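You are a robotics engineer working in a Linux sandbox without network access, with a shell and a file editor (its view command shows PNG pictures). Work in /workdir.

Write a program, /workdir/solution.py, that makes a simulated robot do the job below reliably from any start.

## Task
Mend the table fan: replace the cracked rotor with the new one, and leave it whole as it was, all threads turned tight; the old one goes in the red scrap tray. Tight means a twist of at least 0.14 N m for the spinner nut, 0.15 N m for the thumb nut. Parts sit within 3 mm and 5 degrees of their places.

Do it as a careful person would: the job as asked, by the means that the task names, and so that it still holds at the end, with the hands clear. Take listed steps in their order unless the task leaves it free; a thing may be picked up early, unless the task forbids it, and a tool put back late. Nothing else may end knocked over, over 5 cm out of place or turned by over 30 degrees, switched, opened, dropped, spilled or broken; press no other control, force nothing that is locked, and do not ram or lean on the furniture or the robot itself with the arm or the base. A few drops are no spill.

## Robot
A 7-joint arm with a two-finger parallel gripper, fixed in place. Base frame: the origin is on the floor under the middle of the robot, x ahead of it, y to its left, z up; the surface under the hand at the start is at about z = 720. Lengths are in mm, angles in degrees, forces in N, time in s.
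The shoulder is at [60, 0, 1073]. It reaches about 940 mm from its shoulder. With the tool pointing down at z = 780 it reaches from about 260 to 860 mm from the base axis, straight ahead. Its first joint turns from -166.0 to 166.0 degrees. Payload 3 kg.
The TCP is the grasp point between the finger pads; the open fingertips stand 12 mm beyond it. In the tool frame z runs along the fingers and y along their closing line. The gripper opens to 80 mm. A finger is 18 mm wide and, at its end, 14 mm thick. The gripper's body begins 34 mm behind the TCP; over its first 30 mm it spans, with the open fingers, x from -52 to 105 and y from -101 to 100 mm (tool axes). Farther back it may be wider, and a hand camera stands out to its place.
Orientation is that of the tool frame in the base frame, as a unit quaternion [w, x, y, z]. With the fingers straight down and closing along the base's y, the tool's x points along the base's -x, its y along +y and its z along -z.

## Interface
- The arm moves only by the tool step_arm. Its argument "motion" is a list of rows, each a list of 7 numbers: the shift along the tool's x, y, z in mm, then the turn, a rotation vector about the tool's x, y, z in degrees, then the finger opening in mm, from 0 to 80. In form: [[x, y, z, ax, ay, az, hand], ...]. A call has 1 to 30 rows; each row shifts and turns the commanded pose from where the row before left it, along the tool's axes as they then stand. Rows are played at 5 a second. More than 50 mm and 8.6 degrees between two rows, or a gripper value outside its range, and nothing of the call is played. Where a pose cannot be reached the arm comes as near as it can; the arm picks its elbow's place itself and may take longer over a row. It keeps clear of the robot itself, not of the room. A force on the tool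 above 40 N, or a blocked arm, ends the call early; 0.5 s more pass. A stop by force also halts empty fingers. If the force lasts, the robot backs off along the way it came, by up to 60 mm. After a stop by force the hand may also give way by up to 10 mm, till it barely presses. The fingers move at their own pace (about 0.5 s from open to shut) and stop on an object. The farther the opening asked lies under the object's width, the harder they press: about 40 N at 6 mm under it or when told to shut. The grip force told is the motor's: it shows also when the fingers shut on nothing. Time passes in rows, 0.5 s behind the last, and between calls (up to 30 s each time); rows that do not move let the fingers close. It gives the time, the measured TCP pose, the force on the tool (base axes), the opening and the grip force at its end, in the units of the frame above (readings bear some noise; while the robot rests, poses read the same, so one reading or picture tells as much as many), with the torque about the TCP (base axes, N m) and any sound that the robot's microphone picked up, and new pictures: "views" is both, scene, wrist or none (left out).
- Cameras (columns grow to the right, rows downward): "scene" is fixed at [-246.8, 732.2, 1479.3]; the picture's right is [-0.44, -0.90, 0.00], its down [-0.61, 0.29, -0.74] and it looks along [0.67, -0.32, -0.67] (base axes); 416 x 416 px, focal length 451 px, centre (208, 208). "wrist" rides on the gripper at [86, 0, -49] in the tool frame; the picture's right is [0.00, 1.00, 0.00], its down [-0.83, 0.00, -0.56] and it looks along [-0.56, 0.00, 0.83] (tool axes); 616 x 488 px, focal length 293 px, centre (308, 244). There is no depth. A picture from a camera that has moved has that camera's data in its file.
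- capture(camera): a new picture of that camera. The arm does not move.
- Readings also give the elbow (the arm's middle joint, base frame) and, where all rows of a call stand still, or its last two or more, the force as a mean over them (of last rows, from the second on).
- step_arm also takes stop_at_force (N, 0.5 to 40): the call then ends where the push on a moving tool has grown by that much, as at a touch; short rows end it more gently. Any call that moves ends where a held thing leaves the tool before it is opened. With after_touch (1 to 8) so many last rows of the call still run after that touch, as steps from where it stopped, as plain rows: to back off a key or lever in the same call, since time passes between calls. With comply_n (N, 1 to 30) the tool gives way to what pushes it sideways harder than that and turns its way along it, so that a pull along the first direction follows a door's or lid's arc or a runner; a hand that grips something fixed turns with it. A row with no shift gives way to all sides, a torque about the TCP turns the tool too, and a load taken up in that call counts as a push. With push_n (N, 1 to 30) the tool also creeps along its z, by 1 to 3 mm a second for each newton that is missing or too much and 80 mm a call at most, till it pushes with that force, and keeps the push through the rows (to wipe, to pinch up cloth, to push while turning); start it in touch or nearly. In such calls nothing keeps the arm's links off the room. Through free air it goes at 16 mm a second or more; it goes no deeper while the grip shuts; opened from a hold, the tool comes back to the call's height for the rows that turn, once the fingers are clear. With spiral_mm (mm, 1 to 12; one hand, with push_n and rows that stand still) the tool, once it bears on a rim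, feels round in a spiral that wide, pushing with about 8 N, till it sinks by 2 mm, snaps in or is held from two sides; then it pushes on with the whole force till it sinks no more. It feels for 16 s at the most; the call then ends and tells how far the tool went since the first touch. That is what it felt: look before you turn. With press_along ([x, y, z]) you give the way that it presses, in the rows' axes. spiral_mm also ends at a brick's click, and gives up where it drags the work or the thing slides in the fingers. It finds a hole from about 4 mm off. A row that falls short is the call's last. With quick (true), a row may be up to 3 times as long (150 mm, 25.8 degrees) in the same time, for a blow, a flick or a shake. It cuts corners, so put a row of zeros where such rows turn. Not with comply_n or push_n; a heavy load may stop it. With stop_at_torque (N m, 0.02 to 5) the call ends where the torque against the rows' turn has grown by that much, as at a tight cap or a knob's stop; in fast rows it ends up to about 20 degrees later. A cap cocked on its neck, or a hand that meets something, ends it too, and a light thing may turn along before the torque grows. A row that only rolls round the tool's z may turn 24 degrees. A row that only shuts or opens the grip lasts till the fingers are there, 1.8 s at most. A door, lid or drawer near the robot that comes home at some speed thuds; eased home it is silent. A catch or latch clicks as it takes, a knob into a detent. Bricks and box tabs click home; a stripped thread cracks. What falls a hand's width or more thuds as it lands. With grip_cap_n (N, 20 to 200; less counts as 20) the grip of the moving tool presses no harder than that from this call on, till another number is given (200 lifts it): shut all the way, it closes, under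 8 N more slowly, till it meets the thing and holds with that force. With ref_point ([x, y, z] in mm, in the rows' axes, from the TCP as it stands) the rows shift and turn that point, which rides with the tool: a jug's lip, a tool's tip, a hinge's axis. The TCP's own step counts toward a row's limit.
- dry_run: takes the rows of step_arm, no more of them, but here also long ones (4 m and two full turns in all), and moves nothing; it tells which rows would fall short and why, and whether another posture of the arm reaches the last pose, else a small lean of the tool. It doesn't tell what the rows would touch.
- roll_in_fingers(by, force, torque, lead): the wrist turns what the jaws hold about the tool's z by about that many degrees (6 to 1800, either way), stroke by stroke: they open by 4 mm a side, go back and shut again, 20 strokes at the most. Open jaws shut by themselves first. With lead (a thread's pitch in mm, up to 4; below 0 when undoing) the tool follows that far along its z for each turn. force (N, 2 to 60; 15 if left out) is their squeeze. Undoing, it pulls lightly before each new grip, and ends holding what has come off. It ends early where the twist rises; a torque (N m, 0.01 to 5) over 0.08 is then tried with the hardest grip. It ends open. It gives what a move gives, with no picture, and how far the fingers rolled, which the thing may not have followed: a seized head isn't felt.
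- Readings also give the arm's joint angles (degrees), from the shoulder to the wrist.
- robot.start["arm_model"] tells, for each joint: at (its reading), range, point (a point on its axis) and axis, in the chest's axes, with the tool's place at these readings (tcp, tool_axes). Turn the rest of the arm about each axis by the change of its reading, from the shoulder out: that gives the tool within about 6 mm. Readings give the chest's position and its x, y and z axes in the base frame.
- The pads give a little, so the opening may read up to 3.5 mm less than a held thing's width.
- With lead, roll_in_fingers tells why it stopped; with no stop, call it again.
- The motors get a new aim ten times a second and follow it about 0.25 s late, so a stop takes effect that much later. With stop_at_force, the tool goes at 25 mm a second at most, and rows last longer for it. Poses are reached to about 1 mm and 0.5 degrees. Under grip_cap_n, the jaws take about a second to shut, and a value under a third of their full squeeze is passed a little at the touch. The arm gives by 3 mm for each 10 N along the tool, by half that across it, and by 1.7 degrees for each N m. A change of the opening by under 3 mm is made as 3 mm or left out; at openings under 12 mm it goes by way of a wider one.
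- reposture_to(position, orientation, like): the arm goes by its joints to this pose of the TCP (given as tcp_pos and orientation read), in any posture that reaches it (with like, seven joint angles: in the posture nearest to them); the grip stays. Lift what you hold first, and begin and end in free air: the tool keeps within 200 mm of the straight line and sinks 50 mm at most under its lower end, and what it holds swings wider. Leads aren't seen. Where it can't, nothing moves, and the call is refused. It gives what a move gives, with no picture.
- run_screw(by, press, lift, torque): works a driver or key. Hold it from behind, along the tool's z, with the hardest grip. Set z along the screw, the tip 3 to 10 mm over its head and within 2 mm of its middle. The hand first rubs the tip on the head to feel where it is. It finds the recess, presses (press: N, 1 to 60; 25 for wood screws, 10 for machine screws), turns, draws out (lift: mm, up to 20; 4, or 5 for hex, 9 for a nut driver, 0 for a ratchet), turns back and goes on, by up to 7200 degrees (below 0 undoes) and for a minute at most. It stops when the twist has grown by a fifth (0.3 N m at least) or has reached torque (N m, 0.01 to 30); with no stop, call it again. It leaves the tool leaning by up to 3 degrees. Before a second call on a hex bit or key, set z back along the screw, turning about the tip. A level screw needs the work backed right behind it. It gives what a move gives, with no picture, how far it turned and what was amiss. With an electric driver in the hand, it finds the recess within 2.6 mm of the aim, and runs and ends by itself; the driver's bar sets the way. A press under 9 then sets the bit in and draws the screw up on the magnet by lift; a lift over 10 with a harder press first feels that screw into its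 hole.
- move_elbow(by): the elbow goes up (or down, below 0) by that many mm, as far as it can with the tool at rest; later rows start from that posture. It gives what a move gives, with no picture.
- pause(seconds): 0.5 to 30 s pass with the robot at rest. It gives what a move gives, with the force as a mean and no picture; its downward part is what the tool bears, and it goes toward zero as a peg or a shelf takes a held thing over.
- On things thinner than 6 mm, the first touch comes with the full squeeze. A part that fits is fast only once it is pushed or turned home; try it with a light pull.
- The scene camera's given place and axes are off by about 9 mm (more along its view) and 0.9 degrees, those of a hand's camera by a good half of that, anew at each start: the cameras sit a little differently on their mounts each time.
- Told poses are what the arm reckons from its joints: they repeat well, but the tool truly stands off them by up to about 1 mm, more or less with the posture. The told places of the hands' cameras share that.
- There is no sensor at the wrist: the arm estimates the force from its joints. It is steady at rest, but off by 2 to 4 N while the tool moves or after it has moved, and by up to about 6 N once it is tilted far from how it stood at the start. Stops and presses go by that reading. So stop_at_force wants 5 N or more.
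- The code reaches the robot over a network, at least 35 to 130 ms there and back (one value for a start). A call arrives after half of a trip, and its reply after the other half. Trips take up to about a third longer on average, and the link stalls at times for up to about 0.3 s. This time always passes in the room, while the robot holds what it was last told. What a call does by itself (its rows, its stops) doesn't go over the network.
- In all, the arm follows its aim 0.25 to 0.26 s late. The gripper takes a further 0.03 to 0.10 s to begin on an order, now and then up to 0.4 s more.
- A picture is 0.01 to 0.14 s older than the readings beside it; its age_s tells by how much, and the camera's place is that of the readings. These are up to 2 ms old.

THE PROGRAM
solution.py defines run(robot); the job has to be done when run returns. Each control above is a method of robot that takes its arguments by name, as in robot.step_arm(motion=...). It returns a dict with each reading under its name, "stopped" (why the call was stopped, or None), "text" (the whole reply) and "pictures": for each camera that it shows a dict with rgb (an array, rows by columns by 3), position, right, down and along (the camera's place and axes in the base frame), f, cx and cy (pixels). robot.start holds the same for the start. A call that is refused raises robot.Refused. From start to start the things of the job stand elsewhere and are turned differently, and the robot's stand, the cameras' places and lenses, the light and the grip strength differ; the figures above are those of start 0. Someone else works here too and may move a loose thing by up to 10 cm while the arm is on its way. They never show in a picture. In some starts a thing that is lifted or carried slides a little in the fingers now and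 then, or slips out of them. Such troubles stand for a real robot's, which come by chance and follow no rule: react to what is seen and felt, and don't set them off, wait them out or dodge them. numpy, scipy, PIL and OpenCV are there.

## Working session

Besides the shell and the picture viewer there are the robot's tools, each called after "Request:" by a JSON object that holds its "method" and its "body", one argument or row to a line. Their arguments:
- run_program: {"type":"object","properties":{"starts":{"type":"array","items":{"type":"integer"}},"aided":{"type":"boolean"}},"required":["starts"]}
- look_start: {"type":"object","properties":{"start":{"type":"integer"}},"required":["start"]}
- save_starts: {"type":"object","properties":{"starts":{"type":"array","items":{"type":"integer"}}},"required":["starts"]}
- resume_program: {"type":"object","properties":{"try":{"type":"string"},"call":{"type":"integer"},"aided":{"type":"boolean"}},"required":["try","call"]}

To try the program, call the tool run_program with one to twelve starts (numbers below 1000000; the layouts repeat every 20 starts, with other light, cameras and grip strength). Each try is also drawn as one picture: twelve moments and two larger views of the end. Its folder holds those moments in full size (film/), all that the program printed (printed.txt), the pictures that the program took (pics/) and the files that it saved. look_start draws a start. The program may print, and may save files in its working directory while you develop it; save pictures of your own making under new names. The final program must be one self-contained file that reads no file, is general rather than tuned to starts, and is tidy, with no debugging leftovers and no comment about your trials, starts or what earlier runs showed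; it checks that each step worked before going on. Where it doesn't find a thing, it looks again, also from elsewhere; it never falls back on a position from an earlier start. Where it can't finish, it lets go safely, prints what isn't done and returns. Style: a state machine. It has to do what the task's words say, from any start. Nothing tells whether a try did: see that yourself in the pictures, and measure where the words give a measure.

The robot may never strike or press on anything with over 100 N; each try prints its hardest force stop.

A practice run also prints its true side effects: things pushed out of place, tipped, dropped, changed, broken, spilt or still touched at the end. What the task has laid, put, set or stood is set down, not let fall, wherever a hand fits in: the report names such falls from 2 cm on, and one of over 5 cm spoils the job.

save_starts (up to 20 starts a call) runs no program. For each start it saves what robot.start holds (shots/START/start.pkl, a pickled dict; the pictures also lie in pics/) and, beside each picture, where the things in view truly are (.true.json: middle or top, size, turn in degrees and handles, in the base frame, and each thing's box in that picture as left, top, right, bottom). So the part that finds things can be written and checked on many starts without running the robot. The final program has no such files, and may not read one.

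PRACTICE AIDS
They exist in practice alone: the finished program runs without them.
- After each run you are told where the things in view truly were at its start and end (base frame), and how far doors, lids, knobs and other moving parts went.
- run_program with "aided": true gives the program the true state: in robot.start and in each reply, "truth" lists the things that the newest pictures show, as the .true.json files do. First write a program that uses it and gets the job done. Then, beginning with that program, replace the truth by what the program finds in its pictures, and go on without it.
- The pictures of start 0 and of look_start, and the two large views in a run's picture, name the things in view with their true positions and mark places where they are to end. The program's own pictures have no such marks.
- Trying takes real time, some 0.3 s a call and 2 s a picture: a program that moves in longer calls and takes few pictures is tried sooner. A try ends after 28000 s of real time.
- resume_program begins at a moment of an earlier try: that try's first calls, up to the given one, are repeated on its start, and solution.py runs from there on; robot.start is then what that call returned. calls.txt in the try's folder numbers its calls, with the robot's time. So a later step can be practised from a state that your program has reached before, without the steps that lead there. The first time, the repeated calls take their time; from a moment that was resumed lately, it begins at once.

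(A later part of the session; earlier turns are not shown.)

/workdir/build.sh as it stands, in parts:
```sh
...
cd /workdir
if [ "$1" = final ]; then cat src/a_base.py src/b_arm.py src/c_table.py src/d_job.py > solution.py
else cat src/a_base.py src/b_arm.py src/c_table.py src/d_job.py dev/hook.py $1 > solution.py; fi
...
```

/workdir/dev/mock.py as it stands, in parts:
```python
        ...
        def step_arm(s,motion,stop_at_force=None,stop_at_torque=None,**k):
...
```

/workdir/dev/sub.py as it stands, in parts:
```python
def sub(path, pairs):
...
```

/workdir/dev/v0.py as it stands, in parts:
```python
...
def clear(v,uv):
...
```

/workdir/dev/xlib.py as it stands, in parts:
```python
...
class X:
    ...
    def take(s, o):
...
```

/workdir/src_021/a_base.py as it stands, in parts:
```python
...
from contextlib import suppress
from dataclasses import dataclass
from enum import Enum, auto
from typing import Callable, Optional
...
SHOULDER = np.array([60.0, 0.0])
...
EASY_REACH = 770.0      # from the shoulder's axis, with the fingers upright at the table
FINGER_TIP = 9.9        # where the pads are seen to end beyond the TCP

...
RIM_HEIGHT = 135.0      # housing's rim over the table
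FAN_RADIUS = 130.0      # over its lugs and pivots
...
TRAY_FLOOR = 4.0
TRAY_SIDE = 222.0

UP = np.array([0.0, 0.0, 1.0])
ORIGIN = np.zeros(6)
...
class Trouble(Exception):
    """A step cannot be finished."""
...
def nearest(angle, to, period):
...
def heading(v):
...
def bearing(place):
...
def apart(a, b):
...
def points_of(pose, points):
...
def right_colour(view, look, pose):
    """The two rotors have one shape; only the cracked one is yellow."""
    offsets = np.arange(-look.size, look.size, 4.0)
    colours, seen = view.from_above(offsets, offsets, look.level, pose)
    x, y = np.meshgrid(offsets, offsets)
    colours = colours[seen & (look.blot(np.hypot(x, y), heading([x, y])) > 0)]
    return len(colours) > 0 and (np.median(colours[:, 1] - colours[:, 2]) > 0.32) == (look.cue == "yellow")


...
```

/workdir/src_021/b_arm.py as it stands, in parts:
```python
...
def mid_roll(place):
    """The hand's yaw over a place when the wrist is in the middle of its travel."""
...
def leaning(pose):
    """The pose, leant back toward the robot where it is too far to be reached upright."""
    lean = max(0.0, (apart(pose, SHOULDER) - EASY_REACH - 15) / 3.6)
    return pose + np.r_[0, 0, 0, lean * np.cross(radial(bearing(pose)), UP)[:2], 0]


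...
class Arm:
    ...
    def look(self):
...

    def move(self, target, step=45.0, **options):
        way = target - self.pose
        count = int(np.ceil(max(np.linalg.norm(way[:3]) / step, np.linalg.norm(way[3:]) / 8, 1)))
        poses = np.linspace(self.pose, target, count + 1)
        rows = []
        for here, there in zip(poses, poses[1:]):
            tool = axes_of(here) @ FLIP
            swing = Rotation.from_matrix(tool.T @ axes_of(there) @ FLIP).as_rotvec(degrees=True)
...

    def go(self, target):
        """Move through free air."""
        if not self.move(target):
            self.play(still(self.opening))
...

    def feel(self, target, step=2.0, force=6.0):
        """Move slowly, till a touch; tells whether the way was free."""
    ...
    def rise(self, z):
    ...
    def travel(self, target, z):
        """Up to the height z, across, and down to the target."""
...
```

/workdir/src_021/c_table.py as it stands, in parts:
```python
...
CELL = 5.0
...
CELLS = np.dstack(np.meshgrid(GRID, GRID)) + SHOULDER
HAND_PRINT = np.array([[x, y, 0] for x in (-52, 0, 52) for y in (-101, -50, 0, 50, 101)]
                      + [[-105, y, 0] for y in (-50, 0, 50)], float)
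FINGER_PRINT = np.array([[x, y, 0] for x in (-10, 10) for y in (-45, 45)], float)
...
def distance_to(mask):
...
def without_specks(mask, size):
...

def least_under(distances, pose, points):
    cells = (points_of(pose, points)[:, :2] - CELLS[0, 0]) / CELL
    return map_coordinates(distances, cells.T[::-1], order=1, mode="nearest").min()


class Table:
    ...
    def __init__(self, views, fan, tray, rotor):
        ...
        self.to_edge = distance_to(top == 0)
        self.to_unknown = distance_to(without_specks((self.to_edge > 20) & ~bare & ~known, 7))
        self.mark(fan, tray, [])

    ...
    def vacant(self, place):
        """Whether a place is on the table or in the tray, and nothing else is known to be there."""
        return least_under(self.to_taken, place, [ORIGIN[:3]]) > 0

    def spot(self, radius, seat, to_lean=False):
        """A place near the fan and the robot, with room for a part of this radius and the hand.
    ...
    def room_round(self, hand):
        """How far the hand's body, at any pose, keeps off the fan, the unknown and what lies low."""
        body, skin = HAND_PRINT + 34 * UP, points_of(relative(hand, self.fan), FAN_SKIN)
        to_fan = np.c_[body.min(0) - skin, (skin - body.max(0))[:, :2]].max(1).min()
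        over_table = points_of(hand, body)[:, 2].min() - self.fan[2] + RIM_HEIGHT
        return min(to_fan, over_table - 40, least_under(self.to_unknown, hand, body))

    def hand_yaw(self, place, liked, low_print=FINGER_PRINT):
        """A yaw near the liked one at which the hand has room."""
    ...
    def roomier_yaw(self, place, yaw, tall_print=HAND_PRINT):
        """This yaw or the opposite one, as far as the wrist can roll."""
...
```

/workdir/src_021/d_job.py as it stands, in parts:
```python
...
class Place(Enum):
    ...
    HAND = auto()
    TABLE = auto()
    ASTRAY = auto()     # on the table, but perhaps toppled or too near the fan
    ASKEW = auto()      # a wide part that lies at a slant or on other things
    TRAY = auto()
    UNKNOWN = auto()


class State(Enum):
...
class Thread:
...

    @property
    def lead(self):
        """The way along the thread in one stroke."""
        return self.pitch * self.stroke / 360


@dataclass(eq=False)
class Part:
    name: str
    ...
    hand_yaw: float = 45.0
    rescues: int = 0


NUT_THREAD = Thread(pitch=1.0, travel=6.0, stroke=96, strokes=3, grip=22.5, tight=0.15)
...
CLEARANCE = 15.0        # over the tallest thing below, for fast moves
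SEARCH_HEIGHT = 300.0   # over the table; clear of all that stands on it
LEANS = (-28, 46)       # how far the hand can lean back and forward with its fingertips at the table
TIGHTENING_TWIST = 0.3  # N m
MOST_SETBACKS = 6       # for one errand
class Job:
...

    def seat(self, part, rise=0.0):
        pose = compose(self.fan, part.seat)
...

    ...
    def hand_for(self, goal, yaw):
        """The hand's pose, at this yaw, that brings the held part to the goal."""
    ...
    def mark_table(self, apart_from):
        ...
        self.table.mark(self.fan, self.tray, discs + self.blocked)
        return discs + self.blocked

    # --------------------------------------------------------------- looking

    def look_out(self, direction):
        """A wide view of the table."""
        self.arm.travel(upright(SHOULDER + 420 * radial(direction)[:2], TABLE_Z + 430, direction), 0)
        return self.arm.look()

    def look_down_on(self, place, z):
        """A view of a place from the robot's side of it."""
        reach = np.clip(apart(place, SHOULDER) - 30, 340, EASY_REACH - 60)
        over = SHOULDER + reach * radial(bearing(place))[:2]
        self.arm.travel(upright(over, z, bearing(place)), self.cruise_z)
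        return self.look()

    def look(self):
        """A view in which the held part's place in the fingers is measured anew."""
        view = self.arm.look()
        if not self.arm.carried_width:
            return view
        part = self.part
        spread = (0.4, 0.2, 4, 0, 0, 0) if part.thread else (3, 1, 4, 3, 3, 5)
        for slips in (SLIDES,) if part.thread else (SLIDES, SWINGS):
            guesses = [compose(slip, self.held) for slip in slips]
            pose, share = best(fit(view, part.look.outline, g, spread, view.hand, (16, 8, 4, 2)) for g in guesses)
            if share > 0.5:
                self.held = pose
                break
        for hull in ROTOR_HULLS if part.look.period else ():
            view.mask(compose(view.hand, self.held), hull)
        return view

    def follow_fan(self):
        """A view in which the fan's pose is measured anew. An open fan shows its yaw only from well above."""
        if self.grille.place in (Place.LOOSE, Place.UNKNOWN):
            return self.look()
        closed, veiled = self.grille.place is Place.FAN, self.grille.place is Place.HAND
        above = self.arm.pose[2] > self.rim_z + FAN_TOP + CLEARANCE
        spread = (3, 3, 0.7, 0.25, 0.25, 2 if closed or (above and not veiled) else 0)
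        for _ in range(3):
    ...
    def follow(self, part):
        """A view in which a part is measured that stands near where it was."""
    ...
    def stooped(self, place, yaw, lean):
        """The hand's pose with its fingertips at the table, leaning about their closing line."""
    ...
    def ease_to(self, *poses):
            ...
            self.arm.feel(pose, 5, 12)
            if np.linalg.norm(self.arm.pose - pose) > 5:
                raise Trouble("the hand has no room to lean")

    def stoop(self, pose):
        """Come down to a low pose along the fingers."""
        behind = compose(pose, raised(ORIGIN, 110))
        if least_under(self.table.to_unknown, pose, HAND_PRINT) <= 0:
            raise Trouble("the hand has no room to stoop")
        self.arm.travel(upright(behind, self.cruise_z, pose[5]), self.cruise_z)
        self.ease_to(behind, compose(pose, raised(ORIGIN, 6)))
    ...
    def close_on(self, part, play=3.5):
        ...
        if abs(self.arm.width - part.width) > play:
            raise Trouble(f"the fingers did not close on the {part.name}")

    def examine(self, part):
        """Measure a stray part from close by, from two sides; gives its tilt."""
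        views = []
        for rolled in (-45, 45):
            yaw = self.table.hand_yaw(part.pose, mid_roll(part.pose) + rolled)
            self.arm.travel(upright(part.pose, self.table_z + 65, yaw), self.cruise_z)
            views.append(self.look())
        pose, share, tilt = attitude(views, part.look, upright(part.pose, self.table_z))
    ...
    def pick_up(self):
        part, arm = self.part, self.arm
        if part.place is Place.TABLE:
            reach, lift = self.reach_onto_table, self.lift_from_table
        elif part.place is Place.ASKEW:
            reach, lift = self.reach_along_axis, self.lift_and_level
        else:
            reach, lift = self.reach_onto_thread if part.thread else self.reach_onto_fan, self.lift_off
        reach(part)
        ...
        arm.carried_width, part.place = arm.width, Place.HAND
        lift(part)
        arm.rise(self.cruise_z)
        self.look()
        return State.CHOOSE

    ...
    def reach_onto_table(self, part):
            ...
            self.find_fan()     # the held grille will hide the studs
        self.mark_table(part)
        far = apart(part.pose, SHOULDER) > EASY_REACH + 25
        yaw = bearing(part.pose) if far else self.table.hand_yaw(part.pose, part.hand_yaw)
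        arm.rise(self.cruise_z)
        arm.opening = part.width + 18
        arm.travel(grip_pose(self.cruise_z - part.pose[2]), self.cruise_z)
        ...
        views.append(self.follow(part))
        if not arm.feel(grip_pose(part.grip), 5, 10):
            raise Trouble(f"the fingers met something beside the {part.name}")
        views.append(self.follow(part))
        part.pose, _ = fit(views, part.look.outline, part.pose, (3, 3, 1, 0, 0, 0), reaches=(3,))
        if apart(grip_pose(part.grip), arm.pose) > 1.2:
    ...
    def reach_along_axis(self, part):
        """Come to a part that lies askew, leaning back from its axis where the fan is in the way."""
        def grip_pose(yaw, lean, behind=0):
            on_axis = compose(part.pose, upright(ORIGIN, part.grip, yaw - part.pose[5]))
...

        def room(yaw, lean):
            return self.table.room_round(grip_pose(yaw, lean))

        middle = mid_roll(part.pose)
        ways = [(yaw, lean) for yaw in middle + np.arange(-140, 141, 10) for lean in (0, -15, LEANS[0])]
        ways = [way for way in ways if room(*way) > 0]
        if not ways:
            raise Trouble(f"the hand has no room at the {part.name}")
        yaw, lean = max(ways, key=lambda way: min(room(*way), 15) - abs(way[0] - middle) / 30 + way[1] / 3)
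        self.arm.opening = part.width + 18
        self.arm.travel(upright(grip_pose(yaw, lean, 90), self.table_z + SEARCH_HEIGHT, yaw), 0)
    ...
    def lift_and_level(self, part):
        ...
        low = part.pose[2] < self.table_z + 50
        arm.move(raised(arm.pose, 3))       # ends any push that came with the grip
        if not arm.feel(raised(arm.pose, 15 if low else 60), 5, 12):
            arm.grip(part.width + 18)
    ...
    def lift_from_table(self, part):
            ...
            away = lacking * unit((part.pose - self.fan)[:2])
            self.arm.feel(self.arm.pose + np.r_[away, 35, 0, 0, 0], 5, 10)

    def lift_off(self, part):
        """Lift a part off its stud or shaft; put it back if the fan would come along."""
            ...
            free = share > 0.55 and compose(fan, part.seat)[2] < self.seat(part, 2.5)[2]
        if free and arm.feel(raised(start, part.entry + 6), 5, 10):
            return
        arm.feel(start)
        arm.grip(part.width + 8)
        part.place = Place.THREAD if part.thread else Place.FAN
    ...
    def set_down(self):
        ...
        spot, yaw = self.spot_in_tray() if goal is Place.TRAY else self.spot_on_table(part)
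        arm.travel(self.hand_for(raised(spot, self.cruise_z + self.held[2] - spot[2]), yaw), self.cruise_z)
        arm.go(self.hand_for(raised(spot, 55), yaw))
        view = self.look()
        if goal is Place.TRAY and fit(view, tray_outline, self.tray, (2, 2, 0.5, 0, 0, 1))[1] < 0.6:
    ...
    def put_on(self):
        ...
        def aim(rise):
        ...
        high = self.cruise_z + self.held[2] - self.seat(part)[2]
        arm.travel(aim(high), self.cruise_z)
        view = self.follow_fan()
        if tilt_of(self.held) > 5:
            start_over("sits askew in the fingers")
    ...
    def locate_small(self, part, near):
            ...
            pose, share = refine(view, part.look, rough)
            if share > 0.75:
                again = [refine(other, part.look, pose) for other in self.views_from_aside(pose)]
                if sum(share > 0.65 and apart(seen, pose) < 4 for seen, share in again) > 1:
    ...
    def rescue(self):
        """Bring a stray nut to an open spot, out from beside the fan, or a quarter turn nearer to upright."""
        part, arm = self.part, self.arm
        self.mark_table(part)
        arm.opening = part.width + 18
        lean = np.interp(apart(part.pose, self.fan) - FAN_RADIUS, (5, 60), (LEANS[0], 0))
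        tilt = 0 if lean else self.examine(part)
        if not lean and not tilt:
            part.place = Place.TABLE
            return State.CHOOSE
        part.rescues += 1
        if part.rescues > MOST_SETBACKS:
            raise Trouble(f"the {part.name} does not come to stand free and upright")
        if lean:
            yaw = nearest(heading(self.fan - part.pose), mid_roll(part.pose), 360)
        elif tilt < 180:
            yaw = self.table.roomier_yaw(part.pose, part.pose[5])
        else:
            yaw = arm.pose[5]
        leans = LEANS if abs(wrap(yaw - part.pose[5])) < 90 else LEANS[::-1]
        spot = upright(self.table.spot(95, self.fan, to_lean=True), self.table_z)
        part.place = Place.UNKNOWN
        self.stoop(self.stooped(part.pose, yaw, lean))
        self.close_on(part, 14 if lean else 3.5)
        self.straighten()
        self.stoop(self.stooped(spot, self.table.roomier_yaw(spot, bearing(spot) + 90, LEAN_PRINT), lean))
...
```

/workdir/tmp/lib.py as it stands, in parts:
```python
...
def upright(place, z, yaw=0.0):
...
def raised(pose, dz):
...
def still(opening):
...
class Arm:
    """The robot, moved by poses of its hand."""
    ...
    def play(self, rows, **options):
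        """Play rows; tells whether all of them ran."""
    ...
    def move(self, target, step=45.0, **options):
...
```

```bash
cd /workdir; cat > dev/fall.py <<'E'


def run(robot):
    arm = Arm(robot); arm.opening = 0; start = arm.pose.copy()
    if CAP: arm.play(still(0) * 3, grip_cap_n=CAP)
    arm.move(upright(SPOT, arm.pose[2], arm.pose[5]), STEP)
    print('hand', arm.pose[:3].round(), 'w', arm.width, arm.stopped, arm.reply['finger_force'])
    if not arm.stopped:
        arm.move(raised(arm.pose, -140), 45); print('down', arm.pose[:3].round(), 'w', arm.width, arm.stopped)
    for _ in range(4):
        r = robot.step_arm(motion=still(0), views='both')
        print(r['time_s'], [(t['centre'], t['tilt']) for t in r['truth'] if t['name'] == 'thumb nut' and t['centre'][2] < 850])
E
cat > dev/fall.sh <<'E'
#!/bin/sh
cd /workdir; (cat tmp/lib.py; echo "SPOT, STEP, CAP = $1"; cat dev/fall.py) > solution.py
E
chmod +x dev/fall.sh; dev/fall.sh "(215,530), 45, 0"
```

```text
(no output)
```

Request:
{"method": "resume_program", "body": {
  "try": "021_start403",
  "call": 82,
  "aided": true
}}

```text
start 403: the program ran to its end; ended at 198 s after 6 calls; force stops 0; side effects: fan nut2 on the floor; picture: runs/022_start403/film.png
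truly, at the start (base frame, mm): new rotor middle [328.0, 637.0, 739.0], turned 143.0 degrees; front grille middle [493.0, 450.0, 875.0], turned -45.0 degrees; spinner nut middle [484.0, 442.0, 856.0], turned -45.0 degrees; thumb nut middle [565.0, 523.0, 867.0], turned -45.0 degrees; thumb nut middle [374.0, 471.0, 867.0], turned -45.0 degrees; thumb nut middle [514.0, 332.0, 867.0], turned -45.0 degrees; cracked rotor middle [489.0, 443.0, 827.0], turned -45.0 degrees; fan scrap top [696.0, 252.0, 724.0], turned -16.0 degrees
truly, at the end (base frame, mm): new rotor middle [328.0, 637.0, 739.0], turned 143.0 degrees; front grille middle [490.0, 452.0, 875.0], turned -45.0 degrees; thumb nut middle [562.0, 525.0, 867.0], turned -45.0 degrees; thumb nut middle [512.0, 334.0, 867.0], turned -45.0 degrees; cracked rotor middle [487.0, 445.0, 827.0], turned -45.0 degrees; fan scrap top [696.0, 252.0, 724.0], turned -16.0 degrees; teal table fan middle [490.0, 453.0, 794.0], turned -45.0 degrees
hand [ 215.  530. 1020.] w 0.0 None 28.6
down [215. 529. 880.] w 0.0 None
195.5 []
196.3 []
197.1 []
198.0 []
```

```bash
cd /workdir; cat runs/021_start403/pics/082_wrist.json | tr -d '\n ' | cut -c1-600; echo; sed -n '66,86p' runs/021_start403/calls.txt | tr '\n' ';'; echo; grep -n "LOOK" runs/020_start16/log.txt | sed -n '20,28p' | cut -c1-60; ls runs/020_start16/pics | grep png | sed -n '22,31p'
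```

```text
{"position":[455.6,451.2,977.9],"right":[-0.2403,-0.9707,0.0038],"down":[-0.8023,0.2008,0.5621],"along":[-0.5464,0.132,-0.827],"f":292.6,"cx":308.0,"cy":244.0,"age_s":0.047}

66 166.9 s step_arm;67 168.3 s step_arm;68 169.5 s step_arm;69 172.6 s step_arm;70 173.3 s step_arm;71 174.4 s step_arm;72 175.2 s step_arm;73 176.6 s step_arm;74 177.4 s step_arm;75 179.0 s step_arm;76 179.8 s step_arm;77 184.7 s step_arm;78 186.2 s step_arm;79 187.4 s step_arm;80 188.2 s step_arm;81 191.0 s step_arm;82 191.8 s step_arm;83 193.2 s step_arm;84 194.0 s step_arm;85 195.0 s step_arm;86 195.8 s step_arm;
117:  #54 149s LOOK20 [444.7 472.5 886.2   0.0   0.3 116.9] 
126:  #57 153s LOOK21 [444.0 472.1 882.8  -0.1  -0.1 165.1] 
129:  #59 155s LOOK22 [444.4 472.5 887.0  -0.1  -0.1 165.1] 
133:  #62 158s LOOK23 [443.7 471.5 931.6  -0.1  -0.1 165.1] 
141:  #66 164s LOOK24 [639.7 174.6 792.2  -0.4  -0.1 165.1] 
146:  #69 170s LOOK25 [640.5 174.5 738.1   0.1  -0.1 164.9] 
151:  #72 173s LOOK26 [640.3 174.6 810.2   0.1  -0.1 164.9] 
157:  #75 178s LOOK27 [583.8 332.5 923.5  -0.1  -0.1  83.4] 
165:  #81 187s LOOK28 [584.0 332.7 882.6   0.1  -0.1 105.2] 
071_wrist.png
074_wrist.png
076_wrist.png
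080_wrist.png
084_wrist.png
088_wrist.png
091_wrist.png
095_wrist.png
102_wrist.png
106_wrist.png
```

```bash
cd /workdir; awk 'NR>=172 && NR<=196 {printf "%s:%.1f ", $1, $2-p} {p=$2}' runs/021_start404/calls.txt; echo
```

```text
172:0.7 173:2.7 174:0.7 175:1.6 176:0.8 177:0.9 178:0.8 179:6.5 180:0.7 181:0.8 182:6.8 183:0.8 184:2.6 185:0.7 186:2.1 187:1.5 188:1.0 189:0.8 190:8.0 191:0.8 192:4.8 193:1.5 194:1.4 195:0.7 196:1.0 
```

Request:
{"method": "resume_program", "body": {
  "try": "021_start403",
  "call": 76,
  "aided": true
}}

```text
start 403: the program ran to its end; ended at 186 s after 6 calls; force stops 0; side effects: fan nut2 on the floor; picture: runs/023_start403/film.png
truly, at the start (base frame, mm): new rotor middle [328.0, 637.0, 739.0], turned 143.0 degrees; front grille middle [493.0, 450.0, 875.0], turned -45.0 degrees; spinner nut middle [484.0, 442.0, 856.0], turned -45.0 degrees; thumb nut middle [565.0, 523.0, 867.0], turned -45.0 degrees; thumb nut middle [374.0, 471.0, 867.0], turned -45.0 degrees; thumb nut middle [514.0, 332.0, 867.0], turned -45.0 degrees; cracked rotor middle [489.0, 443.0, 827.0], turned -45.0 degrees; fan scrap top [696.0, 252.0, 724.0], turned -16.0 degrees
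truly, at the end (base frame, mm): new rotor middle [328.0, 637.0, 739.0], turned 143.0 degrees; front grille middle [490.0, 452.0, 875.0], turned -45.0 degrees; thumb nut middle [562.0, 525.0, 867.0], turned -45.0 degrees; thumb nut middle [512.0, 334.0, 867.0], turned -45.0 degrees; cracked rotor middle [487.0, 445.0, 827.0], turned -45.0 degrees; fan scrap top [696.0, 252.0, 724.0], turned -16.0 degrees; teal table fan middle [490.0, 453.0, 794.0], turned -45.0 degrees
hand [ 215.  530. 1019.] w 0.0 None 28.6
down [214. 529. 878.] w 0.0 None
183.6 []
184.4 []
185.2 []
186.0 []
```

```bash
cd /workdir; awk 'NR>=52 && NR<=78 {printf "%s:%.1f ", $1, $2-p} {p=$2}' runs/021_start403/calls.txt; echo;  awk 'NR>=150 && NR<=180 {printf "%s:%.1f ", $1, $2-p} {p=$2}' runs/021_start404/calls.txt; echo; sed -n '117,152p' runs/020_start16/log.txt | grep '^  #' | cut -c1-70
```

```text
52:0.8 53:0.9 54:8.7 55:0.8 56:2.2 57:1.0 58:0.7 59:1.5 60:0.8 61:1.1 62:0.8 63:0.8 64:1.5 65:0.6 66:1.0 67:1.4 68:1.2 69:3.1 70:0.7 71:1.1 72:0.8 73:1.4 74:0.8 75:1.6 76:0.8 77:4.9 78:1.5 
150:8.6 151:0.8 152:0.9 153:8.2 154:0.8 155:0.9 156:8.7 157:0.7 158:1.9 159:1.0 160:0.7 161:1.4 162:0.8 163:1.2 164:0.7 165:0.8 166:2.7 167:0.9 168:1.0 169:1.4 170:0.7 171:4.3 172:0.7 173:2.7 174:0.7 175:1.6 176:0.8 177:0.9 178:0.8 179:6.5 180:0.7 
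  #54 149s LOOK20 [444.7 472.5 886.2   0.0   0.3 116.9] F [ 1.2 -0.6  
  #55 151s 7rf [444.0 472.2 882.9  -0.1  -0.1 165.2] F [ 0.4 -1.1  1.7
  #56 152s 1r [444.0 472.1 882.8  -0.1  -0.1 165.1] F [ 0.3 -1.1  1.4]
  #57 153s LOOK21 [444.0 472.1 882.8  -0.1  -0.1 165.1] F [ 0.2 -1.1  
  #58 154s 4rf [444.4 472.6 887.3  -0.1  -0.1 165.1] F [ 0.8 -1.2  1.4
  #59 155s LOOK22 [444.4 472.5 887.0  -0.1  -0.1 165.1] F [ 0.7 -1.1  
  #60 156s 3rf [444.4 471.6 897.5  -0.2   0.0 165.1] F [-1.1 -1.6 -0.5
  #61 157s 1r [443.6 471.3 931.5  -0.2   0.0 165.1] F [ 0.9 -0.8  0.9]
  #62 158s LOOK23 [443.7 471.5 931.6  -0.1  -0.1 165.1] F [ 0.6 -0.4  
  #63 161s 8r [640.1 176.8 930.7  -0.2  -0.1 165.2] F [ 0.9 -2.7 -0.2]
  #64 162s 1r [641.1 173.2 931.9   0.3  -0.2 165.1] F [ 1.0 -0.4 -0.4]
  #65 164s 4r [640.1 174.9 792.3  -0.4  -0.2 165.1] F [ 0.4 -1.4  1.6]
  #66 164s LOOK24 [639.7 174.6 792.2  -0.4  -0.1 165.1] F [ 0.8 -0.6  
  #67 167s 10rf [639.6 173.8 743.6  -0.4  -0.1 165.1] F [-0.2 -0.8  2.
  #68 169s 8rf [640.4 174.5 738.1   0.1  -0.1 164.9] F [ 0.8 -0.5  2.0
  #69 170s LOOK25 [640.5 174.5 738.1   0.1  -0.1 164.9] F [ 1.1 -0.5  
  #70 171s 1r [640.4 174.5 738.0   0.2  -0.1 164.9] F [ 1.1 -0.5  1.2]
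  #71 172s 2r [640.0 174.3 810.3   0.1  -0.1 164.9] F [0.8 0.6 0.0] Tz
  #72 173s LOOK26 [640.3 174.6 810.2   0.1  -0.1 164.9] F [0.5 0.8 0.5
```

Request:
{"method": "resume_program", "body": {
  "try": "021_start403",
  "call": 63,
  "aided": true
}}

```text
start 403: the program ran to its end; ended at 169 s after 5 calls; force stops 0; side effects: fan nut2 on the floor; picture: runs/024_start403/film.png
truly, at the start (base frame, mm): new rotor middle [328.0, 637.0, 739.0], turned 143.0 degrees; front grille middle [493.0, 450.0, 875.0], turned -45.0 degrees; spinner nut middle [484.0, 442.0, 856.0], turned -45.0 degrees; thumb nut middle [565.0, 523.0, 867.0], turned -45.0 degrees; thumb nut middle [374.0, 471.0, 867.0], turned -45.0 degrees; thumb nut middle [514.0, 332.0, 867.0], turned -45.0 degrees; cracked rotor middle [489.0, 443.0, 827.0], turned -45.0 degrees; fan scrap top [696.0, 252.0, 724.0], turned -16.0 degrees
truly, at the end (base frame, mm): new rotor middle [328.0, 637.0, 739.0], turned 143.0 degrees; front grille middle [490.0, 452.0, 875.0], turned -45.0 degrees; thumb nut middle [562.0, 525.0, 867.0], turned -45.0 degrees; thumb nut middle [512.0, 334.0, 867.0], turned -45.0 degrees; cracked rotor middle [487.0, 445.0, 827.0], turned -45.0 degrees; fan scrap top [696.0, 252.0, 724.0], turned -16.0 degrees; teal table fan middle [490.0, 453.0, 794.0], turned -45.0 degrees
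hand [214. 530. 929.] w 0.0 stopped in row 4: the held thing left the tool; the commanded pose is now the measured one 28.6
166.2 []
167.0 []
167.8 []
168.6 []
```

```bash
cd /workdir; dev/fall.sh "(215,530), 16, 0"
```

```text
(no output)
```

Request:
{"method": "resume_program", "body": {
  "try": "021_start403",
  "call": 63,
  "aided": true
}}

```text
start 403: the program ran to its end; ended at 171 s after 6 calls; force stops 0; side effects: fan nut2 is still touched; picture: runs/025_start403/film.png
truly, at the start (base frame, mm): new rotor middle [328.0, 637.0, 739.0], turned 143.0 degrees; front grille middle [493.0, 450.0, 875.0], turned -45.0 degrees; spinner nut middle [484.0, 442.0, 856.0], turned -45.0 degrees; thumb nut middle [565.0, 523.0, 867.0], turned -45.0 degrees; thumb nut middle [374.0, 471.0, 867.0], turned -45.0 degrees; thumb nut middle [514.0, 332.0, 867.0], turned -45.0 degrees; cracked rotor middle [489.0, 443.0, 827.0], turned -45.0 degrees; fan scrap top [696.0, 252.0, 724.0], turned -16.0 degrees
truly, at the end (base frame, mm): new rotor middle [328.0, 637.0, 739.0], turned 143.0 degrees; front grille middle [490.0, 452.0, 875.0], turned -45.0 degrees; spinner nut middle [482.0, 444.0, 856.0], turned -45.0 degrees; thumb nut middle [562.0, 525.0, 867.0], turned -45.0 degrees; thumb nut middle [214.0, 530.0, 780.0], turned -83.0 degrees; thumb nut middle [512.0, 334.0, 867.0], turned -45.0 degrees; cracked rotor middle [487.0, 445.0, 827.0], turned -45.0 degrees; fan scrap top [696.0, 252.0, 724.0], turned -16.0 degrees; teal table fan middle [490.0, 453.0, 794.0], turned -45.0 degrees
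hand [215. 531. 929.] w 20.9 None 37.4
down [215. 530. 789.] w 20.9 None
168.8 [([214.0, 530.0, 780.0], 0)]
169.6 [([214.0, 530.0, 780.0], 1)]
170.4 [([214.0, 530.0, 780.0], 1)]
171.2 [([214.0, 530.0, 780.0], 1)]
```

```bash
cd /workdir; dev/fall.sh "(215,530), 16, 20"
```

```text
(no output)
```

Request:
{"method": "resume_program", "body": {
  "try": "021_start403",
  "call": 63,
  "aided": true
}}

```text
start 403: the program ran to its end; ended at 172 s after 7 calls; force stops 0; side effects: fan nut2 is still touched; picture: runs/026_start403/film.png
truly, at the start (base frame, mm): new rotor middle [328.0, 637.0, 739.0], turned 143.0 degrees; front grille middle [493.0, 450.0, 875.0], turned -45.0 degrees; spinner nut middle [484.0, 442.0, 856.0], turned -45.0 degrees; thumb nut middle [565.0, 523.0, 867.0], turned -45.0 degrees; thumb nut middle [374.0, 471.0, 867.0], turned -45.0 degrees; thumb nut middle [514.0, 332.0, 867.0], turned -45.0 degrees; cracked rotor middle [489.0, 443.0, 827.0], turned -45.0 degrees; fan scrap top [696.0, 252.0, 724.0], turned -16.0 degrees
truly, at the end (base frame, mm): new rotor middle [328.0, 637.0, 739.0], turned 143.0 degrees; front grille middle [490.0, 452.0, 875.0], turned -45.0 degrees; spinner nut middle [482.0, 444.0, 856.0], turned -45.0 degrees; thumb nut middle [562.0, 525.0, 867.0], turned -45.0 degrees; thumb nut middle [214.0, 531.0, 780.0], turned -83.0 degrees; thumb nut middle [512.0, 334.0, 867.0], turned -45.0 degrees; cracked rotor middle [487.0, 445.0, 827.0], turned -45.0 degrees; fan scrap top [696.0, 252.0, 724.0], turned -16.0 degrees; teal table fan middle [490.0, 453.0, 794.0], turned -45.0 degrees
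hand [215. 530. 929.] w 20.9 None 19.4
down [215. 531. 789.] w 20.9 None
169.9 [([214.0, 531.0, 780.0], 0)]
170.8 [([214.0, 531.0, 780.0], 0)]
171.6 [([214.0, 531.0, 780.0], 0)]
172.4 [([214.0, 531.0, 780.0], 0)]
```

```bash
cd /workdir; cat > dev/ed21.py <<'E'
import sys; sys.path.insert(0,'dev')
from sub import sub
sub('src/a_base.py',[
('''    """The two rotors have one shape; only the cracked one is yellow."""
    offsets = np.arange(-look.size, look.size, 4.0)
''','''    """Tells a black nut from the red tray's shaded corners, and the yellow rotor from the white one."""
    offsets = np.linspace(-look.size, look.size, 50)
'''),
('''    return len(colours) > 0 and (np.median(colours[:, 1] - colours[:, 2]) > 0.32) == (look.cue == "yellow")
''','''    if not len(colours):
        return False
    redness, yellowness = np.median(-np.diff(colours), 0)
    return redness < 0.55 if look.lying else (yellowness > 0.32) == (look.cue == "yellow")
'''),
])
sub('src/b_arm.py',[
('''    def move(self, target, step=45.0, **options):''','''    def move(self, target, step, **options):'''),
('''    def go(self, target):
        """Move through free air."""
        if not self.move(target):''','''    def go(self, target, step=45.0):
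        """Move through free air."""
        if not self.move(target, step):'''),
])
sub('src/c_table.py',[
('''def least_under(distances, pose, points):
    cells = (points_of(pose, points)[:, :2] - CELLS[0, 0]) / CELL
    return map_coordinates(distances, cells.T[::-1], order=1, mode="nearest").min()
''','''def under(distances, pose, points):
    cells = (points_of(pose, points)[:, :2] - CELLS[0, 0]) / CELL
    return map_coordinates(distances, cells.T[::-1], order=1, mode="nearest")


def least_under(distances, pose, points=(ORIGIN[:3],)):
    return under(distances, pose, points).min()
'''),
('''        self.to_unknown = distance_to(without_specks((self.to_edge > 20) & ~bare & ~known, 7))
''','''        unknown = without_specks((self.to_edge > 20) & ~bare & ~known, 7)
        self.to_unknown = distance_to(unknown) - distance_to(~unknown)
'''),
('''least_under(self.to_taken, place, [ORIGIN[:3]]) > 0''','''least_under(self.to_taken, place) > 0'''),
('''        """How far the hand's body, at any pose, keeps off the fan, the unknown and what lies low."""
''','''        """How far the hand's body, at any pose, keeps off the fan, the unknown, what lies low and the reach's end."""
'''),
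('''        over_table = points_of(hand, body)[:, 2].min() - self.fan[2] + RIM_HEIGHT
        return min(to_fan, over_table - 40, least_under(self.to_unknown, hand, body))
''','''        heights = points_of(hand, body)[:, 2] - self.fan[2] + RIM_HEIGHT
        to_low = np.maximum(heights - LOW_THINGS, np.minimum(under(self.to_any, hand, body), heights + 10)).min()
        in_reach = EASY_REACH + 25 - apart(points_of(hand, WRIST * UP), SHOULDER)
        return min(to_fan, least_under(self.to_unknown, hand, body), to_low, in_reach)

    def open_at(self, hand, radius):
        """Whether the hand, with a part of this radius, may be low down at this pose."""
        return min(least_under(self.to_tall, hand, HAND_PRINT), least_under(self.to_tall, hand) - radius) > 12
'''),
])
sub('src/a_base.py',[
('''FINGER_TIP = 9.9 ''','''WRIST = 206.0           # behind the TCP
FINGER_TIP = 9.9 '''),
('''TRAY_SIDE = 222.0
''','''TRAY_SIDE = 222.0
LOW_THINGS = 42.0       # over the table: the tray, and any part that lies there
'''),
('from dataclasses import dataclass\n','from dataclasses import dataclass, field\n'),
])
sub('src/b_arm.py',[
('''    lean = max(0.0, (apart(pose, SHOULDER) - EASY_REACH - 15) / 3.6)
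''','''    lean = np.degrees(max(0.0, apart(pose, SHOULDER) - EASY_REACH - 15) / WRIST)
''')])
sub('src/d_job.py',[
('''    ASTRAY = auto()     # on the table, but perhaps toppled or too near the fan
    ASKEW = auto()      # a wide part that lies at a slant or on other things
''','''    ASTRAY = auto()     # a small part on the table, but perhaps toppled or in a cramped place
    ASKEW = auto()      # a wide part at a slant, on other things or in a cramped place
'''),
('''    rescues: int = 0
''','''    rescues: int = 0
    barred: list = field(default_factory=list)      # poses that the hand could not take at it
'''),
('''LEANS = (-28, 46) ''','''LEAST_ROOM = -5.0       # round the hand; its told outline is generous
LEANS = (-28, 46) '''),
('''    def seat(self, part, rise=0.0):''','''    @property
    def low_z(self):
        """The TCP's height at which the held part clears what lies on the table, even if it sags."""
        return self.table_z + LOW_THINGS + CLEARANCE + self.part.radius / 6 - self.held[2]

    def seat(self, part, rise=0.0):'''),
('''        return discs + self.blocked

''','''        return discs + self.blocked

    def yaw_on_table(self, part):
        if apart(part.pose, SHOULDER) > EASY_REACH + 25:
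            return bearing(part.pose)
        return self.table.hand_yaw(part.pose, part.hand_yaw)

    def cramped(self, part):
        """Whether the upright hand lacks room at a part on the table."""
        self.mark_table(part)
        hand = leaning(upright(part.pose, part.pose[2] + part.grip, self.yaw_on_table(part)))
        return bool(part.barred) or self.table.room_round(hand) < LEAST_ROOM

    def room_at(self, part, hand):
        fingers = least_under(self.table.to_any, hand, FINGER_PRINT) + 15 if part.thread else np.inf
        return min(self.table.room_round(hand), fingers)

    def way_in(self, part, grip_pose):
        """The yaw and lean at which the hand has most room at a part, away from poses that it could not take."""
        def merit(way):
            hand = grip_pose(*way)
            room = self.room_at(part, hand)
            barred = sum(np.linalg.norm((hand - pose)[3:]) < 30 for pose in part.barred)
            return min(room, 15) + 3 * min(room, 0) - 12 * barred - abs(way[0] - middle) / 30 - abs(way[1]) / 3

        middle = mid_roll(part.pose)
        ways = [(yaw, lean) for yaw in middle + np.arange(-150, 151, 10) for lean in np.linspace(-1, 1, 5) * LEANS[0]]
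        ways = [way for way in ways if self.room_at(part, grip_pose(*way)) > LEAST_ROOM]
        if not ways:
            raise Trouble(f"the hand has no room at the {part.name}")
        return max(ways, key=merit)

    # --------------------------------------------------------------- carrying

    def carry(self, target):
        """Take the held part to a pose gently: low over the table, and slowly where it has to be high."""
        self.mark_table(self.part)
        way = np.linspace(self.arm.pose, target, 41)
        tall = np.flatnonzero([not self.table.open_at(pose, self.part.radius) for pose in way])
        legs = [(way[0], self.low_z, 30), (target, self.low_z, 20)]
        if len(tall):
            up, down = way[max(tall[0] - 1, 0)], way[min(tall[-1] + 1, len(way) - 1)]
            before = [legs[0], (up, self.low_z, 20)] if tall[0] > 0 else []
            after = [(down, self.low_z, 30), legs[1]] if tall[-1] < len(way) - 1 else []
            legs = before + [(up, self.cruise_z, 30), (down, self.cruise_z, 12)] + after
        for pose, z, step in legs + [(target, target[2], 30)]:
            pose = raised(pose, z - pose[2])
            if np.linalg.norm(pose - self.arm.pose) > 3:
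                self.arm.go(pose, step)

'''),
('''            if np.linalg.norm(self.arm.pose - pose) > 5:
                raise Trouble("the hand has no room to lean")
''','''            if np.linalg.norm(self.arm.pose - pose) > 5:
                self.part.barred.append(pose)
                raise Trouble(f"the hand is stopped on its way to the {self.part.name}")
'''),
('''        if least_under(self.table.to_unknown, pose, HAND_PRINT) <= 0:
            raise Trouble("the hand has no room to stoop")
''',''),
('''            raise Trouble(f"the fingers did not close on the {part.name}")
''','''            raise Trouble(f"the fingers did not close on the {part.name}")
        part.barred.clear()

    def count_rescue(self, part):
        part.rescues += 1
        if part.rescues > MOST_SETBACKS:
            raise Trouble(f"the {part.name} does not come to stand free and upright")
'''),
('''            self.arm.travel(upright(part.pose, self.table_z + 65, yaw), self.cruise_z)
''','''            self.arm.travel(upright(part.pose, self.cruise_z, yaw), self.cruise_z)
            self.ease_to(upright(part.pose, self.table_z + 65, yaw))
'''),
('''        part, arm = self.part, self.arm
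        if part.place is Place.TABLE:
            reach, lift = self.reach_onto_table, self.lift_from_table
''','''        part, arm = self.part, self.arm
        if part.place is Place.TABLE and self.cramped(part):
            part.place = Place.ASTRAY if part.thread else Place.ASKEW
            return State.CHOOSE
        if part.place is Place.TABLE:
            reach, lift = self.reach_onto_table, self.lift_from_table
'''),
('''        lift(part)
        arm.rise(self.cruise_z)
        self.look()
''','''        lift(part)
        self.look()
'''),
('''        self.mark_table(part)
        far = apart(part.pose, SHOULDER) > EASY_REACH + 25
        yaw = bearing(part.pose) if far else self.table.hand_yaw(part.pose, part.hand_yaw)
        arm.rise(self.cruise_z)
''','''        yaw = self.yaw_on_table(part)
        arm.rise(self.cruise_z)
'''),
('''        if not arm.feel(grip_pose(part.grip), 5, 10):
            raise Trouble(f"the fingers met something beside the {part.name}")
        views.append(self.follow(part))
''','''        self.ease_to(grip_pose(part.grip))
        views.append(self.follow(part))
'''),
('''        """Come to a part that lies askew, leaning back from its axis where the fan is in the way."""
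''','''        """Come to a wide part along its axis, or leaning off it where something is in the way."""
'''),
('''        def room(yaw, lean):
            return self.table.room_round(grip_pose(yaw, lean))

        middle = mid_roll(part.pose)
        ways = [(yaw, lean) for yaw in middle + np.arange(-140, 141, 10) for lean in (0, -15, LEANS[0])]
        ways = [way for way in ways if room(*way) > 0]
        if not ways:
            raise Trouble(f"the hand has no room at the {part.name}")
        yaw, lean = max(ways, key=lambda way: min(room(*way), 15) - abs(way[0] - middle) / 30 + way[1] / 3)
''','''        self.count_rescue(part)
        yaw, lean = self.way_in(part, grip_pose)
'''),
('''        arm.move(raised(arm.pose, 3))       # ends any push that came with the grip
''','''        arm.go(raised(arm.pose, 3))     # ends any push that came with the grip
'''),
('''            self.arm.feel(self.arm.pose + np.r_[away, 35, 0, 0, 0], 5, 10)
''','''            self.arm.feel(self.arm.pose + np.r_[away, 35, 0, 0, 0], 5, 10)
        self.arm.rise(self.low_z)
'''),
('''        if free and arm.feel(raised(start, part.entry + 6), 5, 10):
            return
''','''        if free and arm.feel(raised(start, part.entry + 6), 5, 10):
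            arm.rise(self.cruise_z)
            return
'''),
('''        arm.travel(self.hand_for(raised(spot, self.cruise_z + self.held[2] - spot[2]), yaw), self.cruise_z)
        arm.go(self.hand_for(raised(spot, 55), yaw))
''','''        self.carry(self.hand_for(raised(spot, 55), yaw))
'''),
('''        arm.travel(aim(high), self.cruise_z)
        view = self.follow_fan()
''','''        self.carry(aim(high))
        view = self.follow_fan()
'''),
('''            if share > 0.75:
                again''','''            if share > 0.75 and right_colour(view, part.look, pose):
                again'''),
('''        """Bring a stray nut to an open spot, out from beside the fan, or a quarter turn nearer to upright."""
        part, arm = self.part, self.arm
        self.mark_table(part)
        arm.opening = part.width + 18
        lean = np.interp(apart(part.pose, self.fan) - FAN_RADIUS, (5, 60), (LEANS[0], 0))
        tilt = 0 if lean else self.examine(part)
        if not lean and not tilt:
            part.place = Place.TABLE
            return State.CHOOSE
        part.rescues += 1
        if part.rescues > MOST_SETBACKS:
            raise Trouble(f"the {part.name} does not come to stand free and upright")
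        if lean:
            yaw = nearest(heading(self.fan - part.pose), mid_roll(part.pose), 360)
        elif tilt < 180:
            yaw = self.table.roomier_yaw(part.pose, part.pose[5])
        else:
            yaw = arm.pose[5]
        leans''','''        """Bring a stray nut to an open spot: out of a cramped place, or a quarter turn nearer to upright."""
        def grip_pose(yaw, lean):
            return self.stooped(part.pose, yaw, lean)

        part, arm = self.part, self.arm
        arm.opening = part.width + 18
        tilt = None if self.cramped(part) else self.examine(part)
        if tilt == 0:
            part.place = Place.TABLE
            return State.CHOOSE
        self.count_rescue(part)
        yaw, lean = arm.pose[5] if tilt == 180 else self.table.roomier_yaw(part.pose, part.pose[5]), 0
        if tilt is None or self.room_at(part, grip_pose(yaw, lean)) < LEAST_ROOM:
            tilt, (yaw, lean) = None, self.way_in(part, grip_pose)
        leans'''),
('''        self.stoop(self.stooped(part.pose, yaw, lean))
        self.close_on(part, 14 if lean else 3.5)
''','''        self.stoop(grip_pose(yaw, lean))
        self.close_on(part, 3.5 if tilt else 14)
'''),
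])
E
python3 dev/ed21.py && ./build.sh final && grep -n "arm.move(\|self.move(" solution.py
```

```text
longest line 120
1787 tmp/lib.py
712:        if not self.move(target, step):
718:        return self.move(target, step, stop_at_force=force)
```

```bash
cd /workdir && ls && wc -l src/*.py solution.py && cat build.sh && ls runs | tail -20 && ls dev
```

```text
build.sh
dev
pics
runs
shots
solution.py
src
src_010
src_011
src_012
src_013
src_016
src_017
src_019
src_021
start0
tmp
   632 src/a_base.py
    99 src/b_arm.py
   133 src/c_table.py
   923 src/d_job.py
  1787 solution.py
  3574 total
#!/bin/sh
cd /workdir
if [ "$1" = final ]; then cat src/a_base.py src/b_arm.py src/c_table.py src/d_job.py > solution.py
else cat src/a_base.py src/b_arm.py src/c_table.py src/d_job.py dev/hook.py $1 > solution.py; fi
cat src/a_base.py src/b_arm.py src/c_table.py src/d_job.py > tmp/lib.py
python3 dev/names.py tmp/lib.py; python3 -c "import ast;ast.parse(open('solution.py').read())"; wc -l tmp/lib.py
020_start16
020_start2
020_start6
021_start400
021_start401
021_start402
021_start403
021_start404
021_start405
021_start406
021_start407
021_start408
021_start409
021_start410
021_start411
022_start403
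023_start403
024_start403
025_start403
026_start403
a0.py
a1.py
a2.py
a3.py
a4.py
ba.py
drift.py
drop.py
drop2.py
drop3.py
drop3n.py
drop3s.py
drop4.py
e1.py
e2.py
e3.py
e4.py
e5.py
e6.py
ed20.py
ed21.py
f.py
fall.py
fall.sh
g1.py
g2.py
g3.py
geo.py
hook.py
k1.py
k2.py
k3.py
k4.py
k5.py
k6.py
m1.py
m2.py
m3.py
maps.py
mock.py
mont.py
names.py
plan.py
q1.py
q10.py
q11.py
q12.py
q13.py
q14.py
q2.py
q3.py
q4.py
q5.py
q6.py
q7.py
q8.py
q9.py
r.py
rep.sh
rm.py
rm2.py
s1.py
sheet.py
sub.py
t1.py
t2.py
t3.py
t4.py
u1.py
u2.py
u3.py
u4.py
u5.py
u6.py
u7.py
v0.py
w1.py
w2.py
w3.py
w4.py
w5.py
w6.py
w7.py
w8.py
w9.py
x1.py
x2.py
xlib.py
y1.py
y2.py
z1.py
z2.py
```

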